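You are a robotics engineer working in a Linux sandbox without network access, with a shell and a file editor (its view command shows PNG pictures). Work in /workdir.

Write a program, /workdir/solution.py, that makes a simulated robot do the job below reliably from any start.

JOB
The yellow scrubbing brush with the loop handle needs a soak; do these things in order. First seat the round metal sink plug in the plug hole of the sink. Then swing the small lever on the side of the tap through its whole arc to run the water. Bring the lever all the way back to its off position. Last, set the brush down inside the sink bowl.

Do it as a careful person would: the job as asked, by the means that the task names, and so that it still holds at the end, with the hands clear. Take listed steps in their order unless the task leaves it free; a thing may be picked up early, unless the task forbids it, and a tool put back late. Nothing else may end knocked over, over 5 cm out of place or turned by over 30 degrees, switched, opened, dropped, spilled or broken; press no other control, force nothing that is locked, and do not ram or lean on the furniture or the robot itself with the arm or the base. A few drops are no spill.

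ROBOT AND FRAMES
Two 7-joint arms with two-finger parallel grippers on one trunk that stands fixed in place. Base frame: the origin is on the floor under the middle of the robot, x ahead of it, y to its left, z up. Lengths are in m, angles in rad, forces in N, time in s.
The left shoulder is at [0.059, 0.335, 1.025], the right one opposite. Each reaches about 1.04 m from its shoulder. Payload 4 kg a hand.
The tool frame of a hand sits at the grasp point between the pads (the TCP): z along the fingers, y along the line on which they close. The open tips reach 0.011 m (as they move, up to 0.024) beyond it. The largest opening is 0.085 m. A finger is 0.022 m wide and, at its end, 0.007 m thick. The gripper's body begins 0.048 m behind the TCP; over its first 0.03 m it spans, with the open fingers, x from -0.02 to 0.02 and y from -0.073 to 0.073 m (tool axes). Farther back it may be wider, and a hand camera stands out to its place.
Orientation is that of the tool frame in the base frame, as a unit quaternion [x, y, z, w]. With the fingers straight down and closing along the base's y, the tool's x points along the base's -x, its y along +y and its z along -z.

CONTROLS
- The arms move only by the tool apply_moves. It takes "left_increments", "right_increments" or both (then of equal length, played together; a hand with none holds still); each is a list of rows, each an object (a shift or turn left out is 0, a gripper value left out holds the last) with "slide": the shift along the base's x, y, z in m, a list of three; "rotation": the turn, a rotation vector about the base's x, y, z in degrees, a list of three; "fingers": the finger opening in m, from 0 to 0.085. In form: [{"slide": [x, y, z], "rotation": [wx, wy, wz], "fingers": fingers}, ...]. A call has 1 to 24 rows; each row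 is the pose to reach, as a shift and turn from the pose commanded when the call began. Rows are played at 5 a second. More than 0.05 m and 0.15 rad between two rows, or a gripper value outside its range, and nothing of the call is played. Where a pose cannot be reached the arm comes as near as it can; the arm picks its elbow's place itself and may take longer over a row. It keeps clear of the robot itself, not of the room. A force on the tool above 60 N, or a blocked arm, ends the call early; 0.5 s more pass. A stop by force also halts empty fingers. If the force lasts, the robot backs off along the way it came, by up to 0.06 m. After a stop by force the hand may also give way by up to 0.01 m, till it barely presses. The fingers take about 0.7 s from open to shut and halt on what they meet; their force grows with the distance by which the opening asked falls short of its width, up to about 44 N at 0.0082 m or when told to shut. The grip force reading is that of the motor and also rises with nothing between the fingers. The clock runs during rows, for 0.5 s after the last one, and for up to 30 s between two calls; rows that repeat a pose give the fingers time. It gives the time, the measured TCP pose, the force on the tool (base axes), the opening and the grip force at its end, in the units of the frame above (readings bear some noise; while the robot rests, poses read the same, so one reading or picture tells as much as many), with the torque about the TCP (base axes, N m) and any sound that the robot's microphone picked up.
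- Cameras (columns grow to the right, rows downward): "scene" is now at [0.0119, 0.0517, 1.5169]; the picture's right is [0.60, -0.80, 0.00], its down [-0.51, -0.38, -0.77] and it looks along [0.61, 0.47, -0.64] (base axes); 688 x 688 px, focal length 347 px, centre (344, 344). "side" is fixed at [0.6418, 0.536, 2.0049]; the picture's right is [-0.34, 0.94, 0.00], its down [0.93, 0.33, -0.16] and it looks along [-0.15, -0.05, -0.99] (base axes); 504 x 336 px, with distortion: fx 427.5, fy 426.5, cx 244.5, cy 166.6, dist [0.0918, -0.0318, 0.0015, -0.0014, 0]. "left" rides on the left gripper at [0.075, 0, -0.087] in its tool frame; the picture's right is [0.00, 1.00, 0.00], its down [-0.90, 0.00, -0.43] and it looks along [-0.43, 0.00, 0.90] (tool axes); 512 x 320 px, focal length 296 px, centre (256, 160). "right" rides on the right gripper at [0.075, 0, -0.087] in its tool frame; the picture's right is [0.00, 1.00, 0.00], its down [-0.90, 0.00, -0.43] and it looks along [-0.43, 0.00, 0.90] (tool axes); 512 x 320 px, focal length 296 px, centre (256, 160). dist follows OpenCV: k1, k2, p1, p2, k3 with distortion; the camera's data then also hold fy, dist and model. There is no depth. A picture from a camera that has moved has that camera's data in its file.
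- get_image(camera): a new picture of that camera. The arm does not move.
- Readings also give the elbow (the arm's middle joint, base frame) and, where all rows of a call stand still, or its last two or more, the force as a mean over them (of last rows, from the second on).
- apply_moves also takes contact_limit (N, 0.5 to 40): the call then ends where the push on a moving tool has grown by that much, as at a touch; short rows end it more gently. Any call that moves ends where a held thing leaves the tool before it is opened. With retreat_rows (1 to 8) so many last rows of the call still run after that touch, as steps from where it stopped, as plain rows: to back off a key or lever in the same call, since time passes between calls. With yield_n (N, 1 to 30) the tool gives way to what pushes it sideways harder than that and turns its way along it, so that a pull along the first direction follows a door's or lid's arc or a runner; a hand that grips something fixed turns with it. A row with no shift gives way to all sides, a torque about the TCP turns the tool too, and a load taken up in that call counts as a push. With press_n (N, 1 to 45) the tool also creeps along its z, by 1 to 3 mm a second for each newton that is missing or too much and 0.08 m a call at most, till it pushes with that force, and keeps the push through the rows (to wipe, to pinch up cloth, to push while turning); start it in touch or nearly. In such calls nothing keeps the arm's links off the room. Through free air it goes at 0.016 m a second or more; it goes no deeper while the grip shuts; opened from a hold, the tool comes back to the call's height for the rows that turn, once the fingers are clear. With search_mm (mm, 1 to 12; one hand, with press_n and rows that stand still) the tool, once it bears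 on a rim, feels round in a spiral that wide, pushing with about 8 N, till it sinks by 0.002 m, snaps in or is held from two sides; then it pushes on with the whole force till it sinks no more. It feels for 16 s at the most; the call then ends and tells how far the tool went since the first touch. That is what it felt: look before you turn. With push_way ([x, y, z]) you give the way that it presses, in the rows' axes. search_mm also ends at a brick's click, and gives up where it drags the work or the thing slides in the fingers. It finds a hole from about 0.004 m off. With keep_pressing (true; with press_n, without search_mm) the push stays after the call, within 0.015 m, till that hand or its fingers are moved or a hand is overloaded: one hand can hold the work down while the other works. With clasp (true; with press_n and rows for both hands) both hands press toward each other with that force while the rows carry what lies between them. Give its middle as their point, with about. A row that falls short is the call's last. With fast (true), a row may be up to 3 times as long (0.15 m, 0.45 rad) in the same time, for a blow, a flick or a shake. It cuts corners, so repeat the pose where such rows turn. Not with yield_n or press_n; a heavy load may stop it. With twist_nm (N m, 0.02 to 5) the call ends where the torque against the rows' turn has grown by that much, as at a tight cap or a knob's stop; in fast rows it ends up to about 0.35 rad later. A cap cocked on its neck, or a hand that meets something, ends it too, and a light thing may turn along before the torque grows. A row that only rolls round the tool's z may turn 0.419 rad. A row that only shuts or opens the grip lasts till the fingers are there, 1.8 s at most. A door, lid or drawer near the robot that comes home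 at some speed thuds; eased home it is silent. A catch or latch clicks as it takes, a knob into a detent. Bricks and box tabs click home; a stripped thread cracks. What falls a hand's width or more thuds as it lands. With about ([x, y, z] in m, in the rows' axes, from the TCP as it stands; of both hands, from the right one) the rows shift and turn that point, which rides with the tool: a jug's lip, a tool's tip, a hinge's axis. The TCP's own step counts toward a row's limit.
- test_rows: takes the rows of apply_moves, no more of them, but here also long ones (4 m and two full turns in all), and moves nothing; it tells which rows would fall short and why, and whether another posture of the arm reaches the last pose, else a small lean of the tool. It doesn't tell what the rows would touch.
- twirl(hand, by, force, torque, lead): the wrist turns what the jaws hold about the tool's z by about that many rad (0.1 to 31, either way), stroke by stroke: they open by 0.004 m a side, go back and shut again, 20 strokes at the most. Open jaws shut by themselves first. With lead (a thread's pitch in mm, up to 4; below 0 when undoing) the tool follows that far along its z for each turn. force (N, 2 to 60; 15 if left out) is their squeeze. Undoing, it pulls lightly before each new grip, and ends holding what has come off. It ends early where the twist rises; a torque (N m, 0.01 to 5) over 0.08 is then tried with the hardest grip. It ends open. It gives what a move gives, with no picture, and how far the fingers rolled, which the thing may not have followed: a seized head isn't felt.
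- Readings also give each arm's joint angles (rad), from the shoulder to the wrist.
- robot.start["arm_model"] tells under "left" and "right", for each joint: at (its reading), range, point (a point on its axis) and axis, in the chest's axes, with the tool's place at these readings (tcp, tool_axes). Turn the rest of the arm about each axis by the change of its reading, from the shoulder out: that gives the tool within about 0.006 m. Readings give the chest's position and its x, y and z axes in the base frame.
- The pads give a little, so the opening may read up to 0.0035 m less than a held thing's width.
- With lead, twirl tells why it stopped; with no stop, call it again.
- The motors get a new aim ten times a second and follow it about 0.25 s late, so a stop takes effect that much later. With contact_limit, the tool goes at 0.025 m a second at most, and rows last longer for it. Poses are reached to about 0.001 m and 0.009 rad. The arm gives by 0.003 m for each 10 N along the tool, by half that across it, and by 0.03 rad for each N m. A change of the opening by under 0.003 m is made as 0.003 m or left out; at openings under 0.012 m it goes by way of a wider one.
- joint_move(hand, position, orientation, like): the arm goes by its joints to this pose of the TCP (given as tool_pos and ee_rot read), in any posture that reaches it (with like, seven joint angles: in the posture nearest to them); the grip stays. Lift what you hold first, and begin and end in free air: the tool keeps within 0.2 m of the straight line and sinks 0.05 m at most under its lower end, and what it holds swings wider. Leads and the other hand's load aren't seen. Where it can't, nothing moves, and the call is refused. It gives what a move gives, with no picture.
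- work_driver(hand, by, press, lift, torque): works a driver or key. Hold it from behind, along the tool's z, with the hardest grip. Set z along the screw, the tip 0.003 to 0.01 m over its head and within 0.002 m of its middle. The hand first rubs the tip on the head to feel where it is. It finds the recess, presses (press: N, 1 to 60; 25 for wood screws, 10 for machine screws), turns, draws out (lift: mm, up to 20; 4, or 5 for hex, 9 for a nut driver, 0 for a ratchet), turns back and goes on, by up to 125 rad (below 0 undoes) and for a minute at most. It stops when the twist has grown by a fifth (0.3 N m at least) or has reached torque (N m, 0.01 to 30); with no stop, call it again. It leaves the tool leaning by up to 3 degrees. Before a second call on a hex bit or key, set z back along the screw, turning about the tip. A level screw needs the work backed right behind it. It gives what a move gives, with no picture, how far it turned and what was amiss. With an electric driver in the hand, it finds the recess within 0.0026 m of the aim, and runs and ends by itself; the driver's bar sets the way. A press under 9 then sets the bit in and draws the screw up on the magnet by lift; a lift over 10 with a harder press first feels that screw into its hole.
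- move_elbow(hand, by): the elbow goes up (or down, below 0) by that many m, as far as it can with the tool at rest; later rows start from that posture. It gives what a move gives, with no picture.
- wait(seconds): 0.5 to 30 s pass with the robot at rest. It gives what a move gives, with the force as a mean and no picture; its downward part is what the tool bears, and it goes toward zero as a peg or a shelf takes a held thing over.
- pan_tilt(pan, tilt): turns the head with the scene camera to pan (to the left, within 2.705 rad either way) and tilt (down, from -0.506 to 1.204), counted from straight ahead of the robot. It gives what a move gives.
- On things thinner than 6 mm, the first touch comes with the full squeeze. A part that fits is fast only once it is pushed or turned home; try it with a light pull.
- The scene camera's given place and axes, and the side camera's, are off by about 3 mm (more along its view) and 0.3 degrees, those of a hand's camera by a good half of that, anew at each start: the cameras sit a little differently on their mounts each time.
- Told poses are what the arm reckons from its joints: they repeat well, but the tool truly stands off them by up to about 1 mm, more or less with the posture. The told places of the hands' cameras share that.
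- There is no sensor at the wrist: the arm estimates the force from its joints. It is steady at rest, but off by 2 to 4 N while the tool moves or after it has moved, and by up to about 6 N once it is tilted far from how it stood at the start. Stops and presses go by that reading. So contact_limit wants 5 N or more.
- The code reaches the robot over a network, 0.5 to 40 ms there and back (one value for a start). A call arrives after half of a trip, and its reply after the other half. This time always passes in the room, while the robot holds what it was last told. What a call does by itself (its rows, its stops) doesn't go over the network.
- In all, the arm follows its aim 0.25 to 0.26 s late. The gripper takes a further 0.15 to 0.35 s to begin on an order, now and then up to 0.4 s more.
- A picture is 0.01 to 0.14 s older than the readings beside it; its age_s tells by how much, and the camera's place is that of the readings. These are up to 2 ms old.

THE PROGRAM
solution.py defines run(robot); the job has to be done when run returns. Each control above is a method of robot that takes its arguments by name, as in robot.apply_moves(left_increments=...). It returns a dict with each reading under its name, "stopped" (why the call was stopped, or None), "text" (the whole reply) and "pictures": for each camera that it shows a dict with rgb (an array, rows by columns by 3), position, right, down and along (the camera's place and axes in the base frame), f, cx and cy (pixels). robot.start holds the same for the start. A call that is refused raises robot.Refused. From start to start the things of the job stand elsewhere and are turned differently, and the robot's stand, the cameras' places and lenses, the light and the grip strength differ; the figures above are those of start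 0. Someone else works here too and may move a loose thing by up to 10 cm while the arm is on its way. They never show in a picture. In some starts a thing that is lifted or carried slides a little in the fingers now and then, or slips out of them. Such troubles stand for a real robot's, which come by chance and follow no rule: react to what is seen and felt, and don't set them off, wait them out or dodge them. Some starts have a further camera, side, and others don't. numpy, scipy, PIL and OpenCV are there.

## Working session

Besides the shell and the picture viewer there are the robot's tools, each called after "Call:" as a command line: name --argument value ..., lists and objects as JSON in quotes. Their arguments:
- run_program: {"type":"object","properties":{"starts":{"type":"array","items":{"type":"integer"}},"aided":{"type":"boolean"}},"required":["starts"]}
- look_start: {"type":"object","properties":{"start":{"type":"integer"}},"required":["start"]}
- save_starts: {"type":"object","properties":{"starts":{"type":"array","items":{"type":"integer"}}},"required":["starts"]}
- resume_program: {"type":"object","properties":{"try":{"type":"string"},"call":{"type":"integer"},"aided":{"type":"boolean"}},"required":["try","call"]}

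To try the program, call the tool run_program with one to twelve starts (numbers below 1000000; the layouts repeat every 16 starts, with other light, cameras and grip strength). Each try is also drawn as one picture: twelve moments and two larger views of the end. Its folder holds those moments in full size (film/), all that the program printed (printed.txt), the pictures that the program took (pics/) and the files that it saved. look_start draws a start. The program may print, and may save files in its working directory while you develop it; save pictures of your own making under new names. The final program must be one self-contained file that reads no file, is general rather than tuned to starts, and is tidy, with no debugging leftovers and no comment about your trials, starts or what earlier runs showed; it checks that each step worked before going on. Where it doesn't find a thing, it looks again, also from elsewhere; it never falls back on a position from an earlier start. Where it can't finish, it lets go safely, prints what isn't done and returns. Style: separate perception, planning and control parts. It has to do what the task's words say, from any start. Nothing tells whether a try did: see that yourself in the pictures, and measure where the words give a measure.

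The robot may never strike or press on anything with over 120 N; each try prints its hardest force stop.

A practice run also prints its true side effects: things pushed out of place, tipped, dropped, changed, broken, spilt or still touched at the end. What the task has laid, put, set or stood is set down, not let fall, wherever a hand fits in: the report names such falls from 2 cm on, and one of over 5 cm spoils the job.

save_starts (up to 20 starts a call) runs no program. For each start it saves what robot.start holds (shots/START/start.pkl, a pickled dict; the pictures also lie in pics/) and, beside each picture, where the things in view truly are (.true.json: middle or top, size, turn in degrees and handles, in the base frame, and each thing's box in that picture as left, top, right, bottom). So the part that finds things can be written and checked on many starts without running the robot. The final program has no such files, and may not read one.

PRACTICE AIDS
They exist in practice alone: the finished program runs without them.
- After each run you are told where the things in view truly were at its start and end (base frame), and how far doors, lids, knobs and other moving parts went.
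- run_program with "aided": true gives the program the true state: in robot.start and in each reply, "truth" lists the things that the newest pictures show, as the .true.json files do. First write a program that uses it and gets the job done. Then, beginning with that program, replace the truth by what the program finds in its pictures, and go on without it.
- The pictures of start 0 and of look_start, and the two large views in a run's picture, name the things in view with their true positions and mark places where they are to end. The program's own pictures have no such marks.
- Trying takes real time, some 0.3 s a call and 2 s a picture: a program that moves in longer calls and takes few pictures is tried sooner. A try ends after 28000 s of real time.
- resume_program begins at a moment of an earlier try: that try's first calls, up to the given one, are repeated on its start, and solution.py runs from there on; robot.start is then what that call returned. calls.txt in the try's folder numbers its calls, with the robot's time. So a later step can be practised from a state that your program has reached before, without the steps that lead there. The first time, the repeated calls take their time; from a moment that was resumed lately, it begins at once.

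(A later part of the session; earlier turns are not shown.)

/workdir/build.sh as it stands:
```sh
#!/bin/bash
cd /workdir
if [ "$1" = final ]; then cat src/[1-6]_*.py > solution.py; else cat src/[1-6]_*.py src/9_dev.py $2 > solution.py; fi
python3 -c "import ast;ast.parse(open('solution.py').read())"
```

```bash
cd /workdir && cat src/4_planning.py src/5_control.py
```

```text
# ======================================================================================
# Planning
# ======================================================================================

STRAIGHT_DOWN = axes_from(-UP, -X)
ROW_SHIFT, ROW_TURN = 0.045, 0.12
GOOD_GAP = 0.03
CARRY_HEIGHT = 0.05
NOTHING = np.zeros((0, 4))

# The tool's pose in the frame of the thing, and the opening with which the fingers arrive.
Grasp = namedtuple("Grasp", "hold opening")


def pointing_down(yaw, tilt):
    """Fingers down, the camera on the side opposite to yaw, the fingers leaning towards yaw."""
    return turn(UP, yaw) @ turn(Y, -tilt) @ STRAIGHT_DOWN


def yaw_and_lean(orientation):
    """Split a tool orientation into a turn about the vertical and a lean that follows it."""
    axis = np.cross(-UP, orientation[:, 2])
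    lean = unit(axis) * np.arctan2(length(axis), -orientation[2, 2])
    yaw = bearing(-(Rotation.from_rotvec(-lean).as_matrix() @ orientation)[:, 0])
    return yaw, turn(UP, -yaw) @ lean


def straight(start, goal, spacing=ROW_SHIFT):
    """Rows along a line, turning the short way."""
    shift, swing = goal.p - start.p, rotation_vector(goal.R @ start.R.T)
    count = int(max(1, np.ceil(length(shift) / spacing), np.ceil(length(swing) / ROW_TURN)))
    return [Pose(start.p + shift * share, Rotation.from_rotvec(swing * share).as_matrix() @ start.R)
            for share in np.arange(1, count + 1) / count]


def lever_pose(tap, angle, orientation):
    return Pose(tap.at(turn(X, angle) @ LEVER_GRIP), orientation)


def lever_arc(tap, start, end, orientation):
    count = int(np.clip(abs(end - start) / rad(1.2), 1, 24))
    return [lever_pose(tap, angle, orientation) for angle in np.linspace(start, end, count + 1)[1:]]


def lever_angle(tap, point):
    _, y, z = tap.local(point)
    return np.arctan2(-y, z)


class Planner:
    """Chooses grasps, places and routes that the arm can reach and that keep it off the kitchen."""

    def __init__(self, shoulder):
        self.shoulder = shoulder
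        self.sink = self.tap = None
        self.spout = NOTHING
        self.things = {}

    def set_sink(self, sink, tap, spout_angle):
        self.sink, self.tap = sink, tap
        axis = polyline(np.vstack([[0, 0, -0.05], SPOUT_AXIS]), 0.02)[0]
        self.spout = placed(np.column_stack([axis, np.full(len(axis), 0.016)]),
                            Pose(tap.p, tap.R @ turn(UP, spout_angle)))

    def note_lever(self):
        """Keep clear of the lever from now on."""
        self.things["lever"] = placed(LEVER_BODY, self.tap)

    def posture(self, pose):
        """With the elbow up: its place, the wrist's, the last joint's angle, and the ease (below 0: too near a limit)."""
        wrist = pose.backed(WRIST_TO_TCP).p
        span, out = length(wrist - self.shoulder), unit(wrist - self.shoulder)
        above = unit(UP - out * out[2])
        along = min(UPPER_ARM, (UPPER_ARM ** 2 - FOREARM ** 2 + span ** 2) / (2 * span))
        elbow = self.shoulder + along * out + np.sqrt(UPPER_ARM ** 2 - along ** 2) * above
        forearm, (_, y, z) = unit(wrist - elbow), pose.R.T
        hinge = unit(np.cross(forearm, z))
        bend = np.arccos(np.clip(forearm @ z, -1, 1))
        twist = np.arccos(np.clip(np.cross(above, out) @ hinge, -1, 1))
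        roll = np.arctan2(np.cross(hinge, y) @ z, hinge @ y) % (2 * np.pi) - np.pi
        ease = min((0.71 - span) * 10, (span - 0.28) * 10, 1.9 - bend, 2 * (bend - 0.25), 2.3 - twist, 2.85 - abs(roll))
        return elbow, wrist, roll, ease

    def gap(self, spheres):
        """The least distance from these spheres to the worktop, the bowl, the wall, the tap and the known things."""
        local = self.sink.local(spheres[:, :3])
        beside = np.maximum(bowl_margin(local), WORKTOP_FRONT - local[:, 1])
        over = local[:, 2] - BOWL_DEPTH - 0.003
        worktop = np.where((beside > 0) & (over > 0), np.hypot(beside, over), np.maximum(beside, over))
        fixed = np.minimum(np.minimum(worktop, local[:, 2]), WALL - local[:, 1])
        others = np.vstack([self.spout, *self.things.values()])
        loose = (length(spheres[:, None, :3] - others[:, :3]) - others[:, 3]).min(1)
        return (np.minimum(fixed, loose) - spheres[:, 3]).min()

    def rate(self, poses, body):
        """The least gap and the least ease over some poses of the tool."""
        gap = ease = np.inf
        for pose in poses:
            elbow, wrist, _, here = self.posture(pose)
            gap = min(gap, self.gap(np.vstack([placed(body, pose), arm_body(self.shoulder, elbow, wrist)])))
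            ease = min(ease, here)
        return gap, ease

    def merit(self, poses, body):
        """Up to 2 for poses with room to spare and far from the arm's limits; below 0 for impossible ones."""
        gap, ease = self.rate(poses, body)
        if gap < 0.004 or ease < 0:
            return min(gap - 0.004, ease)
        return min(gap / 0.045, 1) + min(ease / 0.45, 1)

    @staticmethod
    def working_body(opening, load=NOTHING):
        """The hand at work: its fingertips, and what they hold, are meant to come close to things."""
        body = hand_body(opening)
        body[:, 3] -= np.interp(body[:, 2], [-0.06, 0.01], [0, 0.028])
        return np.vstack([body, load - [0, 0, 0, 0.015]])

    def sweep(self, start, goal, spacing):
        """Rows along a line, turning the way that keeps the last joint off its stop and a held thing level."""
        (yaw0, lean0), (yaw1, lean1) = yaw_and_lean(start.R), yaw_and_lean(goal.R)
        around = (bearing(goal.p - self.shoulder) - bearing(start.p - self.shoulder) + np.pi) % (2 * np.pi) - np.pi
        expected = around - (self.posture(goal)[2] - self.posture(start)[2])
        swing = expected + (yaw1 - yaw0 - expected + np.pi) % (2 * np.pi) - np.pi
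        count = int(max(1, np.ceil(length(goal.p - start.p) / spacing),
                        np.ceil((abs(swing) + length(lean1 - lean0)) / ROW_TURN)))
        return [Pose(start.p + (goal.p - start.p) * share, turn(UP, yaw0 + swing * share)
                     @ Rotation.from_rotvec(lean0 + (lean1 - lean0) * share).as_matrix() @ STRAIGHT_DOWN)
                for share in np.arange(1, count + 1) / count]

    def route(self, start, goal, body, spacing=ROW_SHIFT):
        """Rows from one pose to another: direct if that is clear, else higher up and farther from the wall."""
        gap_wanted, ease_wanted = np.minimum(self.rate([start, goal], body), (GOOD_GAP, 0.05)) - [0.004, 0.05]
        top = max(start.p[2], goal.p[2])
        detours = [[]]
        for rise, pull in sorted(itertools.product((0, 0.04, 0.09, 0.15, 0.22), (0, 0.05, 0.11, 0.18)), key=sum):
            first, last = (pose.shifted((top + rise - pose.p[2]) * UP) for pose in (start, goal))
            back = -pull * self.sink.R[:, 1]
            detours += [[first, last.shifted(back)], [first.shifted(back), last],
                        [first.shifted(back), last.shifted(back)]] if pull else [[first, last]]
        fallback = (0.0, None)
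        for detour in detours:
            stops = [start] + detour + [goal]
            rows = [row for a, b in zip(stops, stops[1:]) if length(a.p - b.p) + np.abs(a.R - b.R).max() > 1e-6
                    for row in self.sweep(a, b, spacing)] or [goal]
            gap, ease = self.rate(rows, body)
            if gap >= gap_wanted and ease >= ease_wanted:
                return rows
            if gap > fallback[0] and ease > ease_wanted - 0.15:
                fallback = (gap, rows)
        if fallback[1] is None:
            raise Trouble("no clear route")
        return fallback[1]

    def best(self, options, poses_of, body, what):
        """The option of most merit among pairs of a cost and an option."""
        top, choice = 0, None
        for cost, option in sorted(options, key=lambda pair: pair[0]):
            if 12 - cost <= top:
                break
            merit = self.merit(poses_of(option), body)
            if merit > 0 and 10 + merit - cost > top:
                top, choice = 10 + merit - cost, option
        if choice is None:
            raise Trouble(f"the hand cannot reach {what}")
        return choice

    def view(self, target, distance, start):
        """A pose, turned little from the start, from which the hand's camera looks down on a point."""
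        wanted_yaw, _ = yaw_and_lean(start.R)
        options = [(abs(swing) / 2 + abs(tilt - rad(15)) + 3 * abs(extra),
                    Pose(target, pointing_down(wanted_yaw + swing, tilt)).backed(distance + extra))
                   for swing in rad(np.arange(-180, 180, 15)) for tilt in rad([-25, -10, 5, 15, 25, 35, 45])
                   for extra in (0, 0.06)]
        return self.best(options, lambda pose: [pose], hand_body(0.085), "a place to look from")

    def plug_grasp(self, plug):
        """By the knob, leaning about the line on which the fingers close."""
        wanted = bearing(plug.p - self.shoulder) - rad(35)
        options = []
        for swing, tilt in itertools.product(rad(np.arange(-180, 180, 15)), rad([15, 22, 8, 0, -8, -15, -22])):
            tool = Pose(plug.at(KNOB), pointing_down(wanted + swing, tilt)).backed(0.0155)
            options.append((abs(swing) / 3 + 2 * abs(tilt - rad(15)), tool))
        tool = self.best(options, lambda pose: [pose, pose.backed(0.05), pose.backed(0.11), pose.shifted(0.05 * UP)],
                         self.working_body(0.045), "the plug")
        return Grasp(plug.inverse().times(tool), 0.045)

    def brush_grasp(self, brush):
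        """By the handle's bar; a brush on its side by the upper edge of its plate and bristles."""
        standing = brush.R[2, 2] > 0.7
        upper = np.sign(brush.R[2, 1])
        point, inward = (BRUSH_GRIP, -UP) if standing else (np.array([0, 0.02 * upper, 0.0185]), -upper * Y)
        rolls = rad(np.arange(-32, 33, 8)) if standing else rad([-10, 0, 10])
        options = []
        for pitch, roll, nose in itertools.product(rad(np.arange(-40, 41, 8)), rolls, (1, -1)):
            orientation = turn(X, roll) @ turn(Y if standing else UP, pitch) @ axes_from(inward, nose * X)
            hold = Pose(point, orientation).backed(0.006 if standing else 0.012)
            options.append((0.6 * abs(pitch) + 1.3 * abs(roll), hold))

        def poses_of(hold):
            tool = brush.times(hold)
            return [tool, tool.backed(0.06), tool.backed(0.13), tool.shifted(0.05 * UP)]

        opening = 0.06 if standing else 0.07
        return Grasp(self.best(options, poses_of, self.working_body(opening), "the brush"), opening)

    def plug_seat(self, hold):
        """The plug's pose in the hole, turned so that the arm keeps away from the spout and the rim."""
        hand_yaw, _ = yaw_and_lean(hold.R)
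        wanted = bearing(self.sink.R[:, 1]) - rad(25) - hand_yaw
        options = [(abs(swing) / 2, Pose(self.sink.p, turn(UP, wanted + swing)))
                   for swing in rad(np.arange(-180, 180, 10))]

        def poses_of(seat):
            tool = seat.times(hold)
            return [tool, tool.backed(0.07), self.over_hole(tool.R)]

        return self.best(options, poses_of, self.working_body(0.045), "the plug hole")

    def over_hole(self, orientation):
        """The pose from which the camera sees the hole past a plug in the hand."""
        return Pose(self.sink.p - orientation @ [0.044, 0, 0.14], orientation)

    def brush_place(self, hold, roll):
        """The brush's pose on the bowl's floor, clear of the plug and the walls, with room for the hand."""
        options = []
        for x, y, yaw in grid(np.arange(-0.15, 0.151, 0.0375), np.arange(-0.13, 0.08, 0.035), rad(np.arange(0, 360, 15))):
            brush = resting_brush(*self.sink.at([x, y, 0])[:2], yaw + bearing(self.sink.R[:, 0]), roll, self.sink.p[2])
            local = self.sink.local(brush.at(BRUSH_CORNERS))
            spine = self.sink.local(brush.at(BRUSH_BODY[:, :3]))
            free = min(bowl_margin(local).min(), length(spine[:, :2]).min() - 0.018 - PLUG_RADIUS)
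            if free > 0.018:
                options.append((max(0, 0.045 - free) * 25, brush))

        def poses_of(brush):
            tool = brush.times(hold)
            return [tool, tool.backed(0.08), tool.shifted(0.12 * UP)]

        return self.best(options, poses_of, self.working_body(0.06), "a free place in the bowl")

    def lever_fork(self):
        """The orientation in which the parted fingers straddle the lever from its free side, camera on top."""
        mid_arc = self.tap.R @ turn(X, rad(20)) @ UP
        options = []
        for swing, dip in itertools.product(rad(np.arange(22, 63, 4)), rad(np.arange(12, 41, 4))):
            z = self.tap.R @ [-np.cos(swing) * np.cos(dip), np.sin(swing) * np.cos(dip), -np.sin(dip)]
            options.append((2 * abs(swing - rad(38)) + 2 * abs(dip - rad(24)), axes_from(z, mid_arc)))

        def poses_of(orientation):
            poses = [lever_pose(self.tap, angle, orientation) for angle in rad([-6, 20, 45])]
            return poses + [pose.backed(0.08) for pose in poses]

        return self.best(options, poses_of, self.working_body(0.045), "the lever")

    def lane(self, tool, thing):
        """On the worktop far from the bowl: a first stop along the free strip near the front edge, else None."""
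        x, y, _ = self.sink.local(thing.p)
        far = abs(x) - BOWL_HALF_WIDTH - 0.2
        if far < 0.03:
            return None
        inward = np.clip(y, WORKTOP_FRONT + 0.1, WORKTOP_FRONT + 0.155) - y
        return tool.shifted(self.sink.R @ [-np.sign(x) * min(far, 0.2), inward, 0])


# ======================================================================================
# Control
# ======================================================================================

ARM_STIFFNESS = 1700
HELD_OPENING = 0.011


class Slipped(Trouble):
    """What the hand held has left it."""


class Link:
    """The robot, with its newest readings."""

    def __init__(self, robot):
        self.robot, self.readings = robot, dict(robot.start)

    def call(self, name, **arguments):
        try:
            reply = getattr(self.robot, name)(**arguments)
        except self.robot.Refused as refusal:
            raise Trouble(f"{name} was refused: {refusal}") from None
        self.readings.update(reply)
        return reply


class Arm:
    """One arm. Rows count from the commanded pose, so that is kept here as aim."""

    def __init__(self, link, side):
        self.link, self.side = link, side
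        chest = Pose(np.array(link.readings["chest position"]), np.array(link.readings["chest axes"]).T)
        self.shoulder = chest.at(link.readings["arm_model"][side]["point"][1])
        self.aim = self.pose
        self.holding = False

    def reading(self, name):
        return np.array(self.link.readings[f"{self.side}_{name}"], float)

    @property
    def pose(self):
        return Pose(self.reading("tool_pos"), Rotation.from_quat(self.reading("ee_rot")).as_matrix())

    @property
    def opening(self):
        return float(self.reading("opening"))

    @property
    def force(self):
        return self.reading("force")

    def body(self):
        pose = self.pose
        return np.vstack([placed(hand_body(self.opening), pose),
                          arm_body(self.shoulder, self.reading("elbow"), pose.backed(WRIST_TO_TCP).p)])

    def play(self, poses, fingers=None, touch=None):
        """Go through the poses. Tells whether a touch of that many newtons ended it early."""
        calls = -(-len(poses) // 24)
        for part in np.array_split(np.arange(len(poses)), calls):
            path = [self.aim] + [poses[i] for i in part]
            rows = [{"slide": (pose.p - self.aim.p).tolist(),
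                     "rotation": np.degrees(rotation_vector(pose.R @ self.aim.R.T)).tolist()} for pose in path[1:]]
            if fingers is not None:
                rows[0]["fingers"] = float(fingers)
            limits = {"contact_limit": float(touch)} if touch else {}
            stopped = self.link.call("apply_moves", **{f"{self.side}_increments": rows}, **limits)["stopped"]
            touched = bool(stopped and touch and "as was asked" in stopped)
            self.aim = self._reached(path) if touched else self.pose if stopped else path[-1]
            if self.holding and (self.opening < HELD_OPENING or "left the tool" in (stopped or "")):
                self.holding = False
                raise Slipped("it slipped out of the fingers")
            if touched:
                return True
            if stopped:
                raise Trouble(stopped)
        return False

    def _reached(self, path):
        rows = [row for a, b in zip(path, path[1:]) for row in straight(a, b, 0.0002)]
        return min(rows, key=lambda row: length(row.p - self.pose.p))

    def follow(self, poses, fingers=None, within=0.003):
        """Go through free air, and make sure of having arrived."""
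        self.play(poses, fingers)
        goal = poses[-1]
        for _ in range(2):
            if length(goal.p - self.pose.p) <= within and length(rotation_vector(goal.R @ self.pose.R.T)) < 0.025:
                return
            if length(goal.p - self.pose.p) > 0.04:
                break
            self.aim = self.pose
            self.play(straight(self.aim, goal, 0.02))
        if length(goal.p - self.pose.p) > 0.006:
            self.aim = self.pose
            raise Trouble("the arm fell short of a pose")

    def move(self, goal, fingers=None, spacing=ROW_SHIFT, within=0.003):
        self.follow(straight(self.aim, goal, spacing), fingers, within)

    def feel(self, goal, force, spacing):
        """Go towards a pose till something is touched. Tells whether it was."""
        return self.play(straight(self.aim, goal, spacing), touch=force)

    def nudge(self, shift, spacing=0.002):
        """Shift the aim while in touch with something, where the tool need not follow."""
        self.play(straight(self.aim, self.aim.shifted(shift), spacing))

    def press_down(self, force):
        """From a touch: push down with this force, then ease off again."""
        start, at_rest = self.aim, self.force[2]
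        while (missing := force - (self.force[2] - at_rest)) > 2 and start.p[2] - self.aim.p[2] < 0.042:
            self.nudge(-np.clip(missing / ARM_STIFFNESS, 0.002, 0.014) * UP)
        self.nudge((self.pose.p[2] - self.aim.p[2]) * UP, 0.005)

    def resists_pull(self):
        """Whether what the hand holds stays put under a light pull upwards."""
        height = self.pose.p[2]
        self.nudge(0.0035 * UP)
        risen = self.pose.p[2] - height
        self.nudge(-0.0035 * UP)
        return risen < 0.0016

    def grip(self):
        self.play([self.aim], fingers=0)
        self.holding = self.opening >= HELD_OPENING

    def release(self, opening):
        self.holding = False
        self.play([self.aim], fingers=opening)

    def swing_aside(self, angle):
        """Swing about the shoulder, drawn in and high up."""
        out = (self.aim.p - self.shoulder) * [1, 1, 0]
        height = max(self.aim.p[2], self.shoulder[2] + 0.2)
        count = int(np.ceil(abs(angle) / ROW_TURN))
        rows = []
        for share in np.arange(1, count + 1) / count:
            swing = turn(UP, angle * share)
            place = self.shoulder + swing @ (out + share * (0.33 * unit(out) - out))
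            place[2] = self.aim.p[2] + share * (height - self.aim.p[2])
            rows += straight(rows[-1] if rows else self.aim, Pose(place, swing @ self.aim.R))
        self.follow(rows, within=0.01)


class Eyes:
    """Takes pictures with the head's camera and the working hand's."""

    def __init__(self, link, arm, other_arm):
        self.link, self.arm, self.other_arm = link, arm, other_arm
        self.first_gaze = self.gaze = tuple(link.readings["head pan, tilt"])

    def hand(self):
        shot = self.link.call("get_image", camera=self.arm.side)["pictures"][self.arm.side]
        return Picture(shot, placed(finger_body(self.arm.opening) + [0, 0, 0, 0.002], self.arm.pose))

    def head(self, pan=0.0, tilt=0.0):
        gaze = (self.first_gaze[0] + pan, float(np.clip(self.first_gaze[1] + tilt, -0.5, 1.2)))
        if gaze != self.gaze:
            self.link.call("pan_tilt", pan=gaze[0], tilt=gaze[1])
            self.link.call("wait", seconds=0.5)
            self.gaze = gaze
        shot = self.link.call("get_image", camera="scene")["pictures"]["scene"]
        return Picture(shot, np.vstack([self.arm.body(), self.other_arm.body()]))
```

```bash
cd /workdir && cat src/6_job.py src/9_dev.py tmp/dev.py tmp/drop.py tmp/v.sh
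```

```text
# ======================================================================================
# The job
# ======================================================================================

# What differs between the plug and the brush when they are looked for and picked up.
Kind = namedtuple("Kind", "name body mark find sure plan_grasp look_distance widths")
PLUG = Kind("plug", PLUG_BODY, KNOB, find_plugs, 0.3, Planner.plug_grasp, 0.11, (0.014, 0.026))
BRUSH = Kind("brush", BRUSH_BODY, BRUSH_GRIP, find_brushes, 0.5, Planner.brush_grasp, 0.14, (0.016, 0.05))

ATTEMPTS = 10
SEATING_FORCES = (42, 48)
LEVER_FORCES = (16, 26, 40)
FORK_OPEN, FORK_NARROW = 0.045, 0.026


class Job:
    def __init__(self, robot):
        self.link = Link(robot)
        self.arm, self.other_arm = Arm(self.link, "left"), Arm(self.link, "right")
        self.eyes = Eyes(self.link, self.arm, self.other_arm)
        self.planner = Planner(self.arm.shoulder)
        self.seen_at = {}
        self.lever = 0.0
        self.load = NOTHING

    # ---- getting about

    def go(self, goal, fingers=None, within=0.003):
        opening = max(self.arm.opening, fingers or 0)
        body = self.planner.working_body(opening, self.load if self.arm.holding else NOTHING)
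        rows = self.planner.route(self.arm.aim, goal, body, 0.03 if self.arm.holding else ROW_SHIFT)
        self.arm.follow(rows, fingers, within)

    def step_aside(self):
        """Take the hand out of the head camera's view of the sink and the worktop."""
        outward = bearing(self.planner.sink.p - self.arm.shoulder) + rad(30)
        place = self.arm.shoulder + 0.33 * heading(outward) + 0.2 * UP
        self.go(Pose(place, pointing_down(outward - rad(40), 0)), fingers=0.085, within=0.01)

    # ---- finding things

    def survey(self):
        """Clear the view, then find the sink and its tap: roughly by the head's camera, finely by the hand's."""
        self.other_arm.swing_aside(rad(-50))
        self.arm.swing_aside(rad(60))
        for pan, tilt in ((0, 0), (0.3, 0.1), (-0.35, 0.1), (0.8, 0), (-0.8, 0)):
            overview = self.eyes.head(pan, tilt)
            sink, match = find_sink(overview)
            if match > 0.3 and self.measure_sink(sink, overview):
                self.note_things(overview, [PLUG, BRUSH])
                return
        raise Trouble("the sink was not found")

    def measure_sink(self, rough, overview):
        tap = Pose(rough.at(TAP_ON_SINK), rough.R)
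        spout_angle, _ = find_spout([overview], tap)
        self.planner.set_sink(rough, tap, spout_angle)
        pictures = []
        for place, swing in (([-0.06, -0.17, 0.42], -20), ([0.12, -0.15, 0.36], -5)):
            self.go(Pose(rough.at(place), pointing_down(bearing(rough.R[:, 1]) + rad(swing - 15), rad(15))))
            pictures.append(self.eyes.hand())
        sink, match = refine_sink(pictures, rough)
        self.planner.set_sink(sink, Pose(sink.at(TAP_ON_SINK), sink.R), spout_angle)
        return match > 0.3

    def note(self, kind, pose):
        self.seen_at[kind.name] = pose
        self.planner.things[kind.name] = placed(kind.body, pose)

    def note_things(self, picture, kinds):
        for kind in kinds:
            pose = self.pick_out(kind, picture)
            if pose is not None:
                self.note(kind, pose)

    def pick_out(self, kind, picture):
        fits = kind.find(picture, self.planner.sink)
        return fits[0][0] if fits and fits[0][1] > kind.sure else None

    def search(self, kind, last_known):
        """Look where a thing last was, then over everything from the head, then place by place with the hand."""
        sink = self.planner.sink
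        if last_known is not None:
            pose = self.try_view(kind, last_known)
            if pose is not None:
                return pose
        self.step_aside()
        for pan, tilt in ((0, 0), (-0.35, 0.1)):
            for guess, match in kind.find(self.eyes.head(pan, tilt), sink)[:2]:
                if match > 0.6 * kind.sure:
                    pose = self.try_view(kind, guess.p)
                    if pose is not None:
                        return pose
            self.step_aside()
        spots = [[x, y, 0] for x in (-0.1, 0.1) for y in (-0.11, 0.05)]
        spots += [[x, y, BOWL_DEPTH] for x in (0.33, 0.53, 0.73, -0.36) for y in (-0.24, -0.08, 0.1)]
        for spot in spots:
            pose = self.try_view(kind, sink.at(spot))
            if pose is not None:
                return pose
        raise Trouble(f"the {kind.name} was not found")

    def try_view(self, kind, target):
        try:
            view = self.planner.view(target, 0.22, self.arm.aim)
        except Trouble:
            return None
        self.go(view, fingers=0.085)
        return self.pick_out(kind, self.eyes.hand())

    # ---- picking up

    def pick_up(self, kind, last_known):
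        """Take a thing and lift it. Gives the tool's pose in the thing's frame."""
        pose = self.seen_at.pop(kind.name, None)
        for _ in range(ATTEMPTS):
            self.planner.things.pop(kind.name, None)
            if pose is None:
                pose = self.search(kind, last_known)
            last_known = pose.p
            grasp = kind.plan_grasp(self.planner, pose)
            pose, arrived = self.approach(kind, pose, grasp)
            if not arrived:
                continue
            self.arm.grip()
            if kind.widths[0] < self.arm.opening < kind.widths[1]:
                hold = pose.inverse().times(self.arm.pose)
                self.load = placed(kind.body, hold.inverse())
                self.arm.move(self.arm.aim.shifted(CARRY_HEIGHT * UP), spacing=0.015)
                return hold
            self.arm.release(grasp.opening)
            self.arm.move(self.arm.aim.backed(0.06))
            pose = None
        raise Trouble(f"the {kind.name} could not be picked up")

    def approach(self, kind, pose, grasp):
        """Bring the open fingers around a thing, looking at it anew on the way. Gives its pose and whether they are there."""
        tool = pose.times(grasp.hold)
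        self.planner.things[kind.name] = placed(kind.body, pose)
        self.go(tool.backed(kind.look_distance), fingers=0.085)
        self.planner.things.pop(kind.name)
        for distance, tolerance in ((0.055, 0.035), (0.0, 0.008)):
            picture = self.eyes.hand()
            if kind is PLUG:
                self.note_things(picture, [BRUSH])
            expected, pose = pose, self.pick_out(kind, picture)
            if pose is None:
                return None, False
            pose = self.aligned(kind, pose, expected)
            if length(pose.at(kind.mark) - expected.at(kind.mark)) > tolerance \
                    or length(rotation_vector(pose.R @ expected.R.T)) > 10 * tolerance:
                return pose, False
            tool = pose.times(grasp.hold)
            self.arm.move(tool.backed(0.055), fingers=grasp.opening, within=0.0015)
        touched = self.arm.feel(tool, 8, 0.005)
        if not touched and self.still_there(kind, pose):
            return pose, True
        self.arm.move(self.arm.aim.backed(0.06))
        return None, False

    @staticmethod
    def aligned(kind, pose, expected):
        """The brush looks much alike from both ends: keep to the end that was planned for."""
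        if kind is BRUSH and pose.R[:, 0] @ expected.R[:, 0] < 0:
            return Pose(pose.p, pose.R @ turn(UP, np.pi))
        return pose

    def still_there(self, kind, pose):
        picture = self.eyes.hand()
        if kind is BRUSH:
            return brush_match(picture, pose) > 0.55
        found, match = find_near([picture], PLUG_OUTLINE, pose, 0.008)
        return match > 0.25 and length((found.p - pose.p)[:2]) < 0.005

    def carry(self, hold, goal):
        stop = self.planner.lane(self.arm.aim, self.arm.aim.times(hold.inverse()))
        if stop is not None:
            self.go(stop)
        self.go(goal)

    def set_down(self, reach):
        """Lower what the hand holds till it stands, then open and draw back. Tells whether it met a support."""
        landed = self.arm.feel(self.arm.aim.shifted(-reach * UP), 6, 0.003)
        if landed:
            self.arm.press_down(10)
        self.arm.release(min(0.085, self.arm.opening + 0.03))
        self.arm.move(self.arm.aim.backed(0.06), spacing=0.02)
        return landed

    def under_hand(self):
        """The point of the worktop, or of the bowl's floor, that lies under the hand."""
        local = self.planner.sink.local(self.arm.pose.p)
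        local[2] = 0 if bowl_margin(local) > 0 else BOWL_DEPTH
        return self.planner.sink.at(local)

    def attempt(self, kind, put):
        """Pick a thing up and put it in its place, again if it slips away or does not end up there."""
        last_known = None
        for _ in range(ATTEMPTS):
            try:
                if put(self.pick_up(kind, last_known)):
                    return
                print(f"The {kind.name} is not in its place yet; taking it again.")
                last_known = self.under_hand()
            except Slipped:
                print(f"The {kind.name} slipped out of the fingers; looking for it.")
                last_known = self.under_hand()
                self.arm.move(self.arm.aim.backed(0.04))
        raise Trouble(f"the {kind.name} would not stay where it belongs")

    # ---- the plug

    def seat_plug(self):
        self.attempt(PLUG, self.put_plug)

    def put_plug(self, hold):
        tool = self.planner.plug_seat(hold).times(hold)
        self.carry(hold, self.planner.over_hole(tool.R))
        picture = self.eyes.hand()
        hole, match = find_drain(picture, self.planner.sink)
        if match < 0.4:
            hole = self.planner.sink
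        hold = self.lower_plug(picture, hold, hole.p + 0.05 * UP)
        hold = self.lower_plug(self.eyes.hand(), hold, hole.p + 0.014 * UP)
        self.arm.nudge((hole.p - self.arm.pose.times(hold.inverse()).p) * [1, 1, 0])
        fast = self.arm.feel(self.arm.aim.shifted(-0.03 * UP), 6, 0.0015) and self.press_plug_home()
        self.arm.release(0.045)
        self.arm.move(self.arm.aim.backed(0.06), spacing=0.02)
        plug, match = find_near([self.eyes.hand()], PLUG_OUTLINE, Pose(hole.p, np.eye(3)), 0.015)
        if match < 0.3:
            return False
        self.note(PLUG, plug)
        offset = length(plug.p - hole.p)
        print(f"Plug pressed in {offset * 1000:.1f} mm off centre; it {'holds' if fast else 'gives'} under a light pull.")
        return offset < (0.0035 if fast else 0.002)

    def lower_plug(self, picture, hold, goal):
        """See how the plug sits in the fingers and bring it to a point. Gives the hold as seen."""
        plug = self.arm.pose.times(hold.inverse())
        seen, match = track_plug(picture, plug)
        if match > 0.3:
            plug = seen
        hold = plug.inverse().times(self.arm.pose)
        self.arm.move(self.arm.pose.shifted(goal - plug.p), spacing=0.02, within=0.0015)
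        return hold

    def press_plug_home(self):
        """Tells whether the plug holds afterwards."""
        for force in SEATING_FORCES:
            self.arm.press_down(force)
            if self.arm.resists_pull():
                return True
        self.arm.press_down(SEATING_FORCES[-1])
        return False

    # ---- the lever

    def run_water(self):
        self.measure_tap()
        try:
            self.bring_lever(LEVER_ARC)
        finally:
            self.bring_lever(0.0)
        self.planner.note_lever()

    def measure_tap(self):
        """Find the tap from two sides, and the lever's angle."""
        near = lever_pose(self.planner.tap, 0, self.planner.lever_fork())
        pictures = []
        for view in (near.backed(0.16).shifted(-0.1 * self.planner.tap.R[:, 1]), near.backed(0.08)):
            self.go(view, fingers=0.085)
            pictures.append(self.eyes.hand())
        tap, match = find_tap(pictures, self.planner.tap)
        if match < 0.25:
            raise Trouble("the tap was not found")
        self.planner.tap = tap
        self.lever, _ = find_lever(pictures, tap)

    def bring_lever(self, stop):
        """Lead the lever to one end of its arc, more firmly each time, till the camera shows it there."""
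        tap, fork = self.planner.tap, self.planner.lever_fork()
        for force in LEVER_FORCES:
            felt = self.throw_lever(fork, stop, force)
            self.arm.move(lever_pose(tap, LEVER_ARC / 4, fork).backed(0.08))
            self.lever, match = find_lever([self.eyes.hand()], tap)
            if match > 0.3 and abs(self.lever - stop) < rad(4.5 if felt else 1.5):
                print(f"The lever stands at {np.degrees(abs(self.lever)):.0f} degrees.")
                return
        raise Trouble("the lever did not reach the end of its arc")

    def throw_lever(self, fork, stop, force):
        """Lead the lever between the parted fingers towards a stop, then draw off. Tells whether the stop was felt."""
        tap, way = self.planner.tap, 1 if stop else -1
        around = lever_pose(tap, self.lever, fork)
        self.arm.move(around.backed(0.06), fingers=FORK_OPEN)
        felt = False
        if not self.arm.feel(around, 10, 0.005):
            self.arm.release(FORK_NARROW)
            near_stop = stop - way * rad(8)
            if way * (near_stop - self.lever) < rad(15):
                felt = self.arm.play(lever_arc(tap, self.lever, stop + way * rad(15), fork), touch=force)
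            elif not self.arm.play(lever_arc(tap, self.lever, near_stop, fork), touch=force):
                felt = self.arm.play(lever_arc(tap, near_stop, stop + way * rad(15), fork), touch=8)
            eased = lever_pose(tap, lever_angle(tap, self.arm.pose.p) - way * rad(4), fork)
            self.arm.play(straight(self.arm.aim, eased, 0.005))
            self.arm.release(FORK_OPEN)
        self.arm.move(self.arm.aim.backed(0.07), spacing=0.02)
        return felt

    # ---- the brush

    def place_brush(self):
        self.attempt(BRUSH, self.put_brush)

    def put_brush(self, hold):
        roll = row_of(self.arm.pose.times(hold.inverse()))[5]
        place = self.planner.brush_place(hold, roll)
        self.carry(hold, place.times(hold).shifted(0.04 * UP))
        landed = self.set_down(0.06)
        brush = self.pick_out(BRUSH, self.eyes.hand())
        if brush is None:
            brush = self.search(BRUSH, place.p)
        self.note(BRUSH, brush)
        local = self.planner.sink.local(brush.at(BRUSH_MIDDLE))
        return landed and bowl_margin(local) > 0 and local[2] < BOWL_DEPTH / 2

    # ---- the end

    def let_go(self):
        """Set down whatever is still held, and take the hand clear of everything."""
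        if self.arm.holding:
            self.set_down(self.arm.pose.p[2] - self.under_hand()[2])
        if self.planner.sink is not None:
            self.step_aside()


def run(robot):
    job = Job(robot)
    steps = [("find the sink", job.survey), ("seat the plug", job.seat_plug),
             ("run the water and shut it off", job.run_water), ("set the brush in the bowl", job.place_brush)]
    try:
        while steps:
            steps[0][1]()
            steps.pop(0)
        print("The job is done.")
    except Trouble as trouble:
        print(f"Not done: {', '.join(name for name, _ in steps)} ({trouble}).")
    try:
        job.let_go()
    except Trouble as trouble:
        print(f"The hand could not be drawn back ({trouble}).")


# ---- DEV ONLY
import json as _json, time as _time, sys as _sys
_L = {'n': 0, 'truth': {}, 'log': []}
_call = Link.call
_F = open('dev.txt', 'w'); _print = print
def _p(*a, **k): _print(*a, **k, file=_F); _F.flush()
def print(*a, **k): _print(*a, **k); _p('>>>', *a, **k)
def _r(v, k=1): return np.round(np.array(v, float), k).tolist()
def _dcall(self, name, **a):
    r = _call(self, name, **a); _L['n'] += 1
    _L['truth'] = {t['name']: t for t in r.get('truth') or []} or _L['truth']
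    fr = _sys._getframe(1); names = []
    while fr and len(names) < 5: names.append(fr.f_code.co_name); fr = fr.f_back
    who = '<'.join(n for n in names[1:] if n not in ('follow', 'move', 'run', 'attempt', '<module>'))
    if name == 'get_image':
        r0, r = r, self.readings
        _L['log'].append(dict(cam=a['camera'], who=who, t=r['time'], opening=r['left_opening'], pos=r['left_tool_pos'], rot=r['left_ee_rot'], elbow=r['left_elbow'], rpos=r['right_tool_pos'], rrot=r['right_ee_rot'], relbow=r['right_elbow'], truth=r.get('truth')))
        _json.dump(_L['log'], open('log.json', 'w'))
        _p(f"  [{_L['n']}] pic {len(_L['log'])} {a['camera']} {who}"); r = r0
    else:
        X_ = [l for l in r['text'].split('\n') if not l.startswith(('left_', 'right_', 'chest', 'head', 'time', 'left j', 'right j', 'stopped in'))]
        _p(f"  [{_L['n']}] t{r['time']} {who} {r['left_tool_pos']} F{r['left_force']} op{r['left_opening']} q{_r(r['left_joint angles'])} e{r['left_elbow'][2]}", ('STOP ' + r['stopped'][:130]) if r['stopped'] else '', ('TEXT ' + str(X_)) if X_ else '')
    return r
Link.call = _dcall
def _wrap(name, key=None):
    f = globals()[name]
    def g(*a, **k):
        t = _time.process_time(); out = f(*a, **k); o = out
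        if isinstance(o, list): _p('   ', name, 'others', [round(float(x[1]), 2) for x in o[1:5]], end=''); o = o[0] if o else (None, 0)
        T = _L['truth'].get(key); e = ''
        if isinstance(o[0], Pose):
            row = row_of(o[0]); d = f'{_r(row[:3], 4)} ypr{_r(np.degrees(row[3:]))}'
            if T:
                c = o[0].at({'plug': [0, 0, .0135], 'scrubbing brush': [0, 0, .042]}.get(key, [0, 0, 0]))
                e = f"ERR {_r((c - T.get('centre', T.get('top'))) * 1000)} yaw {T.get('yaw')} tilt {T.get('tilt')}"
        else:
            d = None if o[0] is None else round(float(np.degrees(o[0])), 1); e = f"true {T.get('now')}" if T else ''
        _p(f'    = {name} {d} m={float(o[1]):.2f} {e} ({_time.process_time() - t:.1f}s)')
        return out
    globals()[name] = g
for _n, _k in dict(find_sink='kitchen sink plug hole', refine_sink='kitchen sink plug hole', find_drain='kitchen sink plug hole', find_tap=None, find_spout='tap spout', find_lever='tap lever', find_plugs='plug', track_plug='plug', find_brushes='scrubbing brush').items(): _wrap(_n, _k)
PLUG = PLUG._replace(find=find_plugs); BRUSH = BRUSH._replace(find=find_brushes)
import sys,glob,json,pickle,time,os
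import numpy as np
from PIL import Image
_src=''.join(open(f).read() for f in sorted(glob.glob('/workdir/src/[1-6]_*.py')))
exec(compile(_src,'solution','exec'))
def shot(p):
    d=json.load(open(p.replace('.png','.json'))); d['rgb']=np.array(Image.open(p).convert('RGB')); return d
def tool_of(d):
    C=np.column_stack([d['right'],d['down'],d['along']]); M=np.column_stack([[0,1,0],[-.903,0,-.43],[-.43,0,.903]])
    R=Rotation.from_matrix(C@M.T).as_matrix(); return Pose(np.array(d['position'])-R@HAND_CAMERA,R)
def hand_pic(p,opening=.085):
    d=shot(p); return Picture(d,placed(finger_body(opening),tool_of(d)))
def truth(s):
    T={}
    for f in sorted(glob.glob(f'/workdir/shots/{s%16}/pics/*.true.json')):
        for t in json.load(open(f))['things']: T[t['name']]=t
    return T
def true_sink(s): return Pose(np.array(truth(s)['kitchen sink plug hole']['top']),turn(UP,rad(-45)))
def draw(pic,items,k=2,crop=None,dim=True):
    im=pic.rgb.copy()
    if dim: im[pic.seen==0]=im[pic.seen==0]//2+np.array([0,0,90],'u1')
    x0,y0,x1,y1=crop or (0,0,im.shape[1],im.shape[0])
    im=cv2.warpAffine(im,np.array([[k,0,(-x0+.5)*k-.5],[0,k,(-y0+.5)*k-.5]],float),(int((x1-x0)*k),int((y1-y0)*k)),flags=cv2.INTER_CUBIC)
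    for o,pose,col in items:
        P=pose.at(o.points); P=P+o.radii[:,None]*unit(np.cross(o.tangents@pose.R.T,P-pic.camera.p))
        for q in (pic.project(P)-[x0,y0]+.5)*k: cv2.circle(im,(int(q[0]),int(q[1])),1,col,-1)
    return im
def around(pic,P,half):
    q=pic.project(P).astype(int); return (q[0]-half,q[1]-half,q[0]+half,q[1]+half)
def sheet(ims,cols,name='/workdir/tmp/a.png'):
    w=max(i.shape[1] for i in ims);h=max(i.shape[0] for i in ims)
    M=np.zeros((h*((len(ims)+cols-1)//cols),w*cols,3),'u1')
    for k,i in enumerate(ims): M[k//cols*h:k//cols*h+i.shape[0],k%cols*w:k%cols*w+i.shape[1]]=i
    Image.fromarray(M).save(name)
def mm(v): return np.round(np.array(v)*1000,1)

def run_pics(d):
    """list of (Picture, logentry, truthdict, toolpose) for a run folder"""
    L=json.load(open(d+'/log.json')); fs=sorted(f for f in glob.glob(d+'/pics/*.png') if not os.path.basename(f).startswith('000_'))
    assert len(fs)==len(L),(len(fs),len(L))
    return list(zip(fs,L))
def load(f,l):
    tool=Pose(np.array(l['pos']),Rotation.from_quat(l['rot']).as_matrix())
    T={t['name']:t for t in l.get('truth') or []}
    if l['cam']=='left': body=placed(finger_body(l['opening'])+[0,0,0,.002],tool)
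    else:
        rt=Pose(np.array(l['rpos']),Rotation.from_quat(l['rrot']).as_matrix())
        body=np.vstack([placed(hand_body(l['opening']),tool),arm_body(np.array([.059,.335,1.025]),np.array(l['elbow']),tool.backed(.31).p),placed(hand_body(.085),rt),arm_body(np.array([.059,-.335,1.025]),np.array(l['relbow']),rt.backed(.31).p)])
    return Picture(shot(f),body),tool,T
def true_brush(T):
    b=T['scrubbing brush']; R=turn(UP,rad(b['yaw'])); return Pose(np.array(b['centre'])-R@[0,0,.042],R)
def draw_brush(pic,pose,im=None,col=(255,0,0),k=1):
    im=cv2.resize(pic.rgb,None,fx=k,fy=k,interpolation=cv2.INTER_CUBIC) if im is None else im
    for part in BRUSH_PARTS: cv2.polylines(im,[cv2.convexHull(np.int32((pic.project(pose.at(part))+.5)*k))],True,col,1)
    return im
def gray(a): return np.dstack([np.uint8(np.clip(a,0,1)*255)]*3)

# ---- drop experiment: lets go of each thing once near the rim while carrying
_carry = Job.carry; _dropped = set()
def _dcarry(self, hold, goal):
    name = 'plug' if len(self.load) == len(PLUG_BODY) else 'brush'
    if name in _dropped or name not in DROP: return _carry(self, hold, goal)
    _dropped.add(name)
    rng = np.random.default_rng(int(abs(self.arm.pose.p[0] * 1e5 + self.planner.sink.p[1] * 1e6)))
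    stop = self.planner.lane(self.arm.aim, self.arm.aim.times(hold.inverse()))
    if stop is not None: self.go(stop)
    rows = self.planner.route(self.arm.aim, goal, self.planner.working_body(.02, self.load), .03)
    want = rng.uniform(*DROP[name])
    k = next(i for i, r in enumerate(rows) if bowl_margin(self.planner.sink.local(r.p)) > want - .075)
    if k > 8: self.arm.follow(rows[:k - 8]); rows = rows[k - 8:]; k = 8
    a = self.arm.aim; rows = rows[:k + 5]
    R_ = [{"slide": (p.p - a.p).tolist(), "rotation": np.degrees(rotation_vector(p.R @ a.R.T)).tolist()} for p in rows]
    R_[k]['fingers'] = .06
    self.link.call('apply_moves', left_increments=R_); self.arm.aim = rows[-1]; self.arm.holding = False
    self.link.call('wait', seconds=1.5); self.link.call('get_image', camera='left')
    t = _L['truth'].get({'brush': 'scrubbing brush'}.get(name, name))
    print('DROP', name, round(want, 3), t and (_r(self.planner.sink.local(t['centre']), 3), t['yaw'], t['tilt'], t['foot_top_z'], t['size']))
    raise Slipped('x')
Job.carry = _dcarry
Job.run_water = lambda self: None
DROP = {'plug': (-.04, .01), 'brush': (-.05, .02)}
#!/bin/bash
# v.sh dir from to : compact view of dev.txt
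sed -n "${2:-1},${3:-1000}p" /workdir/runs/$1/dev.txt | sed -E 's/ q\[[^]]*\] e[0-9.]+//; s/STOP stopped in row ([0-9]+) \(left hand\): the force on the tool changed.*/TOUCH r\1/; s/, / /g; s/ypr\[0.0 0.0 0.0\]//; s/ +/ /g' | cut -c1-${4:-260}
```

```bash
cd /workdir && ./build.sh && echo built
```

```text
built
```

Call:
run_program --starts '[13,14,15]' --aided true

```text
start 13: the program ran to its end; ended at 141 s after 81 calls; force stops 0; side effects: none; picture: runs/010_start13/film.png
truly, at the start (base frame, m): plug middle [0.501, 0.29, 0.923], turned 11.0 degrees; kitchen sink plug hole top [0.398, 0.766, 0.74], turned -45.0 degrees; tap lever middle [0.585, 0.869, 0.982], turned to -0.0 degrees (shut 0.0, open 40.0); scrubbing brush middle [0.666, 0.11, 0.952], turned -80.0 degrees; sink bowl inside top [0.377, 0.745, 0.74], turned -45.0 degrees; tap spout middle [0.51, 0.84, 1.182], turned to 20.0 degrees (shut 0.0, open 60.0)
truly, at the end (base frame, m): plug middle [0.397, 0.765, 0.754], turned 71.0 degrees; kitchen sink plug hole top [0.398, 0.766, 0.74], turned -45.0 degrees; tap lever middle [0.585, 0.869, 0.982], turned to -0.0 degrees (shut 0.0, open 40.0); scrubbing brush middle [0.307, 0.724, 0.782], turned -76.0 degrees; sink bowl inside top [0.377, 0.745, 0.74], turned -45.0 degrees; pump valve middle [0.364, -0.673, 0.99], turned to -0.0 degrees (shut 0.0, open 90.0); tap spout middle [0.51, 0.84, 1.182], turned to 20.0 degrees (shut 0.0, open 60.0)
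truly, parts that move: tap lever turns from 0 (shut) to 40 (open) degrees: -0 at the start, -0 to 40 on the way, -0 at the end; tap spout turns from 0 (shut) to 60 (open) degrees: 20 at the start, 20 to 20 on the way, 20 at the end; top drawer slides from 0 (shut) to 475 (open) mm: 0 at the start, 0 to 0 on the way, 0 at the end; right kitchen window bolt slides from 0 (shut) to 26 (open) mm: -0 at the start, -0 to -0 on the way, -0 at the end; left kitchen window bolt slides from 0 (shut) to 26 (open) mm: -0 at the start, -0 to -0 on the way, -0 at the end; second drawer slides from 0 (shut) to 475 (open) mm: 0 at the start, 0 to 0 on the way, 0 at the end; pump valve turns from 0 (shut) to 90 (open) degrees: -0 at the start, -0 to -0 on the way, -0 at the end
Plug pressed in 1.1 mm off centre; it holds under a light pull.
The lever stands at 38 degrees.
The lever stands at 0 degrees.
The job is done.

start 14: the program ran to its end; ended at 136 s after 79 calls; force stops 0; side effects: none; picture: runs/010_start14/film.png
truly, at the start (base frame, m): plug middle [0.54, 0.448, 0.923], turned -103.0 degrees; kitchen sink plug hole top [0.398, 0.766, 0.74], turned -45.0 degrees; tap lever middle [0.585, 0.869, 0.982], turned to -0.0 degrees (shut 0.0, open 40.0); scrubbing brush middle [0.69, 0.068, 0.952], turned 150.0 degrees; sink bowl inside top [0.377, 0.745, 0.74], turned -45.0 degrees; sponge middle [0.677, 0.268, 0.926]; tap spout middle [0.51, 0.84, 1.182], turned to 20.0 degrees (shut 0.0, open 60.0)
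truly, at the end (base frame, m): plug middle [0.398, 0.767, 0.753], turned -70.0 degrees; kitchen sink plug hole top [0.398, 0.766, 0.74], turned -45.0 degrees; tap lever middle [0.585, 0.869, 0.982], turned to 0.0 degrees (shut 0.0, open 40.0); scrubbing brush middle [0.382, 0.647, 0.782], turned -30.0 degrees; sink bowl inside top [0.377, 0.745, 0.74], turned -45.0 degrees; pump valve middle [0.364, -0.673, 0.99], turned to -0.0 degrees (shut 0.0, open 90.0); tap spout middle [0.51, 0.84, 1.182], turned to 20.0 degrees (shut 0.0, open 60.0)
truly, parts that move: tap lever turns from 0 (shut) to 40 (open) degrees: -0 at the start, -0 to 40 on the way, 0 at the end; tap spout turns from 0 (shut) to 60 (open) degrees: 20 at the start, 20 to 20 on the way, 20 at the end; top drawer slides from 0 (shut) to 475 (open) mm: 0 at the start, 0 to 0 on the way, 0 at the end; right kitchen window bolt slides from 0 (shut) to 26 (open) mm: -0 at the start, -0 to -0 on the way, -0 at the end; left kitchen window bolt slides from 0 (shut) to 26 (open) mm: -0 at the start, -0 to -0 on the way, -0 at the end; second drawer slides from 0 (shut) to 475 (open) mm: 0 at the start, 0 to 0 on the way, 0 at the end; right sink cupboard door turns from 0 (shut) to 94 (open) degrees: 0 at the start, 0 to 0 on the way, 0 at the end; pump valve turns from 0 (shut) to 90 (open) degrees: -0 at the start, -0 to -0 on the way, -0 at the end
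Plug pressed in 1.5 mm off centre; it holds under a light pull.
The lever stands at 40 degrees.
The lever stands at 0 degrees.
The job is done.

start 15: the program ran to its end; ended at 142 s after 79 calls; force stops 0; side effects: none; picture: runs/010_start15/film.png
truly, at the start (base frame, m): plug middle [0.638, 0.444, 0.923], turned 144.0 degrees; kitchen sink plug hole top [0.398, 0.766, 0.74], turned -45.0 degrees; tap lever middle [0.585, 0.869, 0.982], turned to -0.0 degrees (shut 0.0, open 40.0); scrubbing brush middle [0.548, 0.17, 0.952], turned -44.0 degrees; sink bowl inside top [0.377, 0.745, 0.74], turned -45.0 degrees; sponge middle [0.637, 0.267, 0.926]
truly, at the end (base frame, m): plug middle [0.398, 0.767, 0.753], turned 178.0 degrees; kitchen sink plug hole top [0.398, 0.766, 0.74], turned -45.0 degrees; tap lever middle [0.585, 0.869, 0.982], turned to -0.0 degrees (shut 0.0, open 40.0); scrubbing brush middle [0.278, 0.749, 0.782], turned -60.0 degrees; sink bowl inside top [0.377, 0.745, 0.74], turned -45.0 degrees; pump valve middle [0.364, -0.673, 0.99], turned to -0.0 degrees (shut 0.0, open 90.0); tap spout middle [0.51, 0.84, 1.182], turned to 20.0 degrees (shut 0.0, open 60.0)
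truly, parts that move: tap lever turns from 0 (shut) to 40 (open) degrees: -0 at the start, -0 to 40 on the way, -0 at the end; tap spout turns from 0 (shut) to 60 (open) degrees: 20 at the start, 20 to 20 on the way, 20 at the end; top drawer slides from 0 (shut) to 475 (open) mm: 0 at the start, 0 to 0 on the way, 0 at the end; right kitchen window bolt slides from 0 (shut) to 26 (open) mm: -0 at the start, -0 to -0 on the way, -0 at the end; left kitchen window bolt slides from 0 (shut) to 26 (open) mm: -0 at the start, -0 to -0 on the way, -0 at the end; left sink cupboard door turns from 0 (shut) to 94 (open) degrees: 0 at the start, 0 to 0 on the way, 0 at the end; pump valve turns from 0 (shut) to 90 (open) degrees: -0 at the start, -0 to -0 on the way, -0 at the end
Plug pressed in 1.1 mm off centre; it holds under a light pull.
The lever stands at 38 degrees.
The lever stands at 0 degrees.
The job is done.
```

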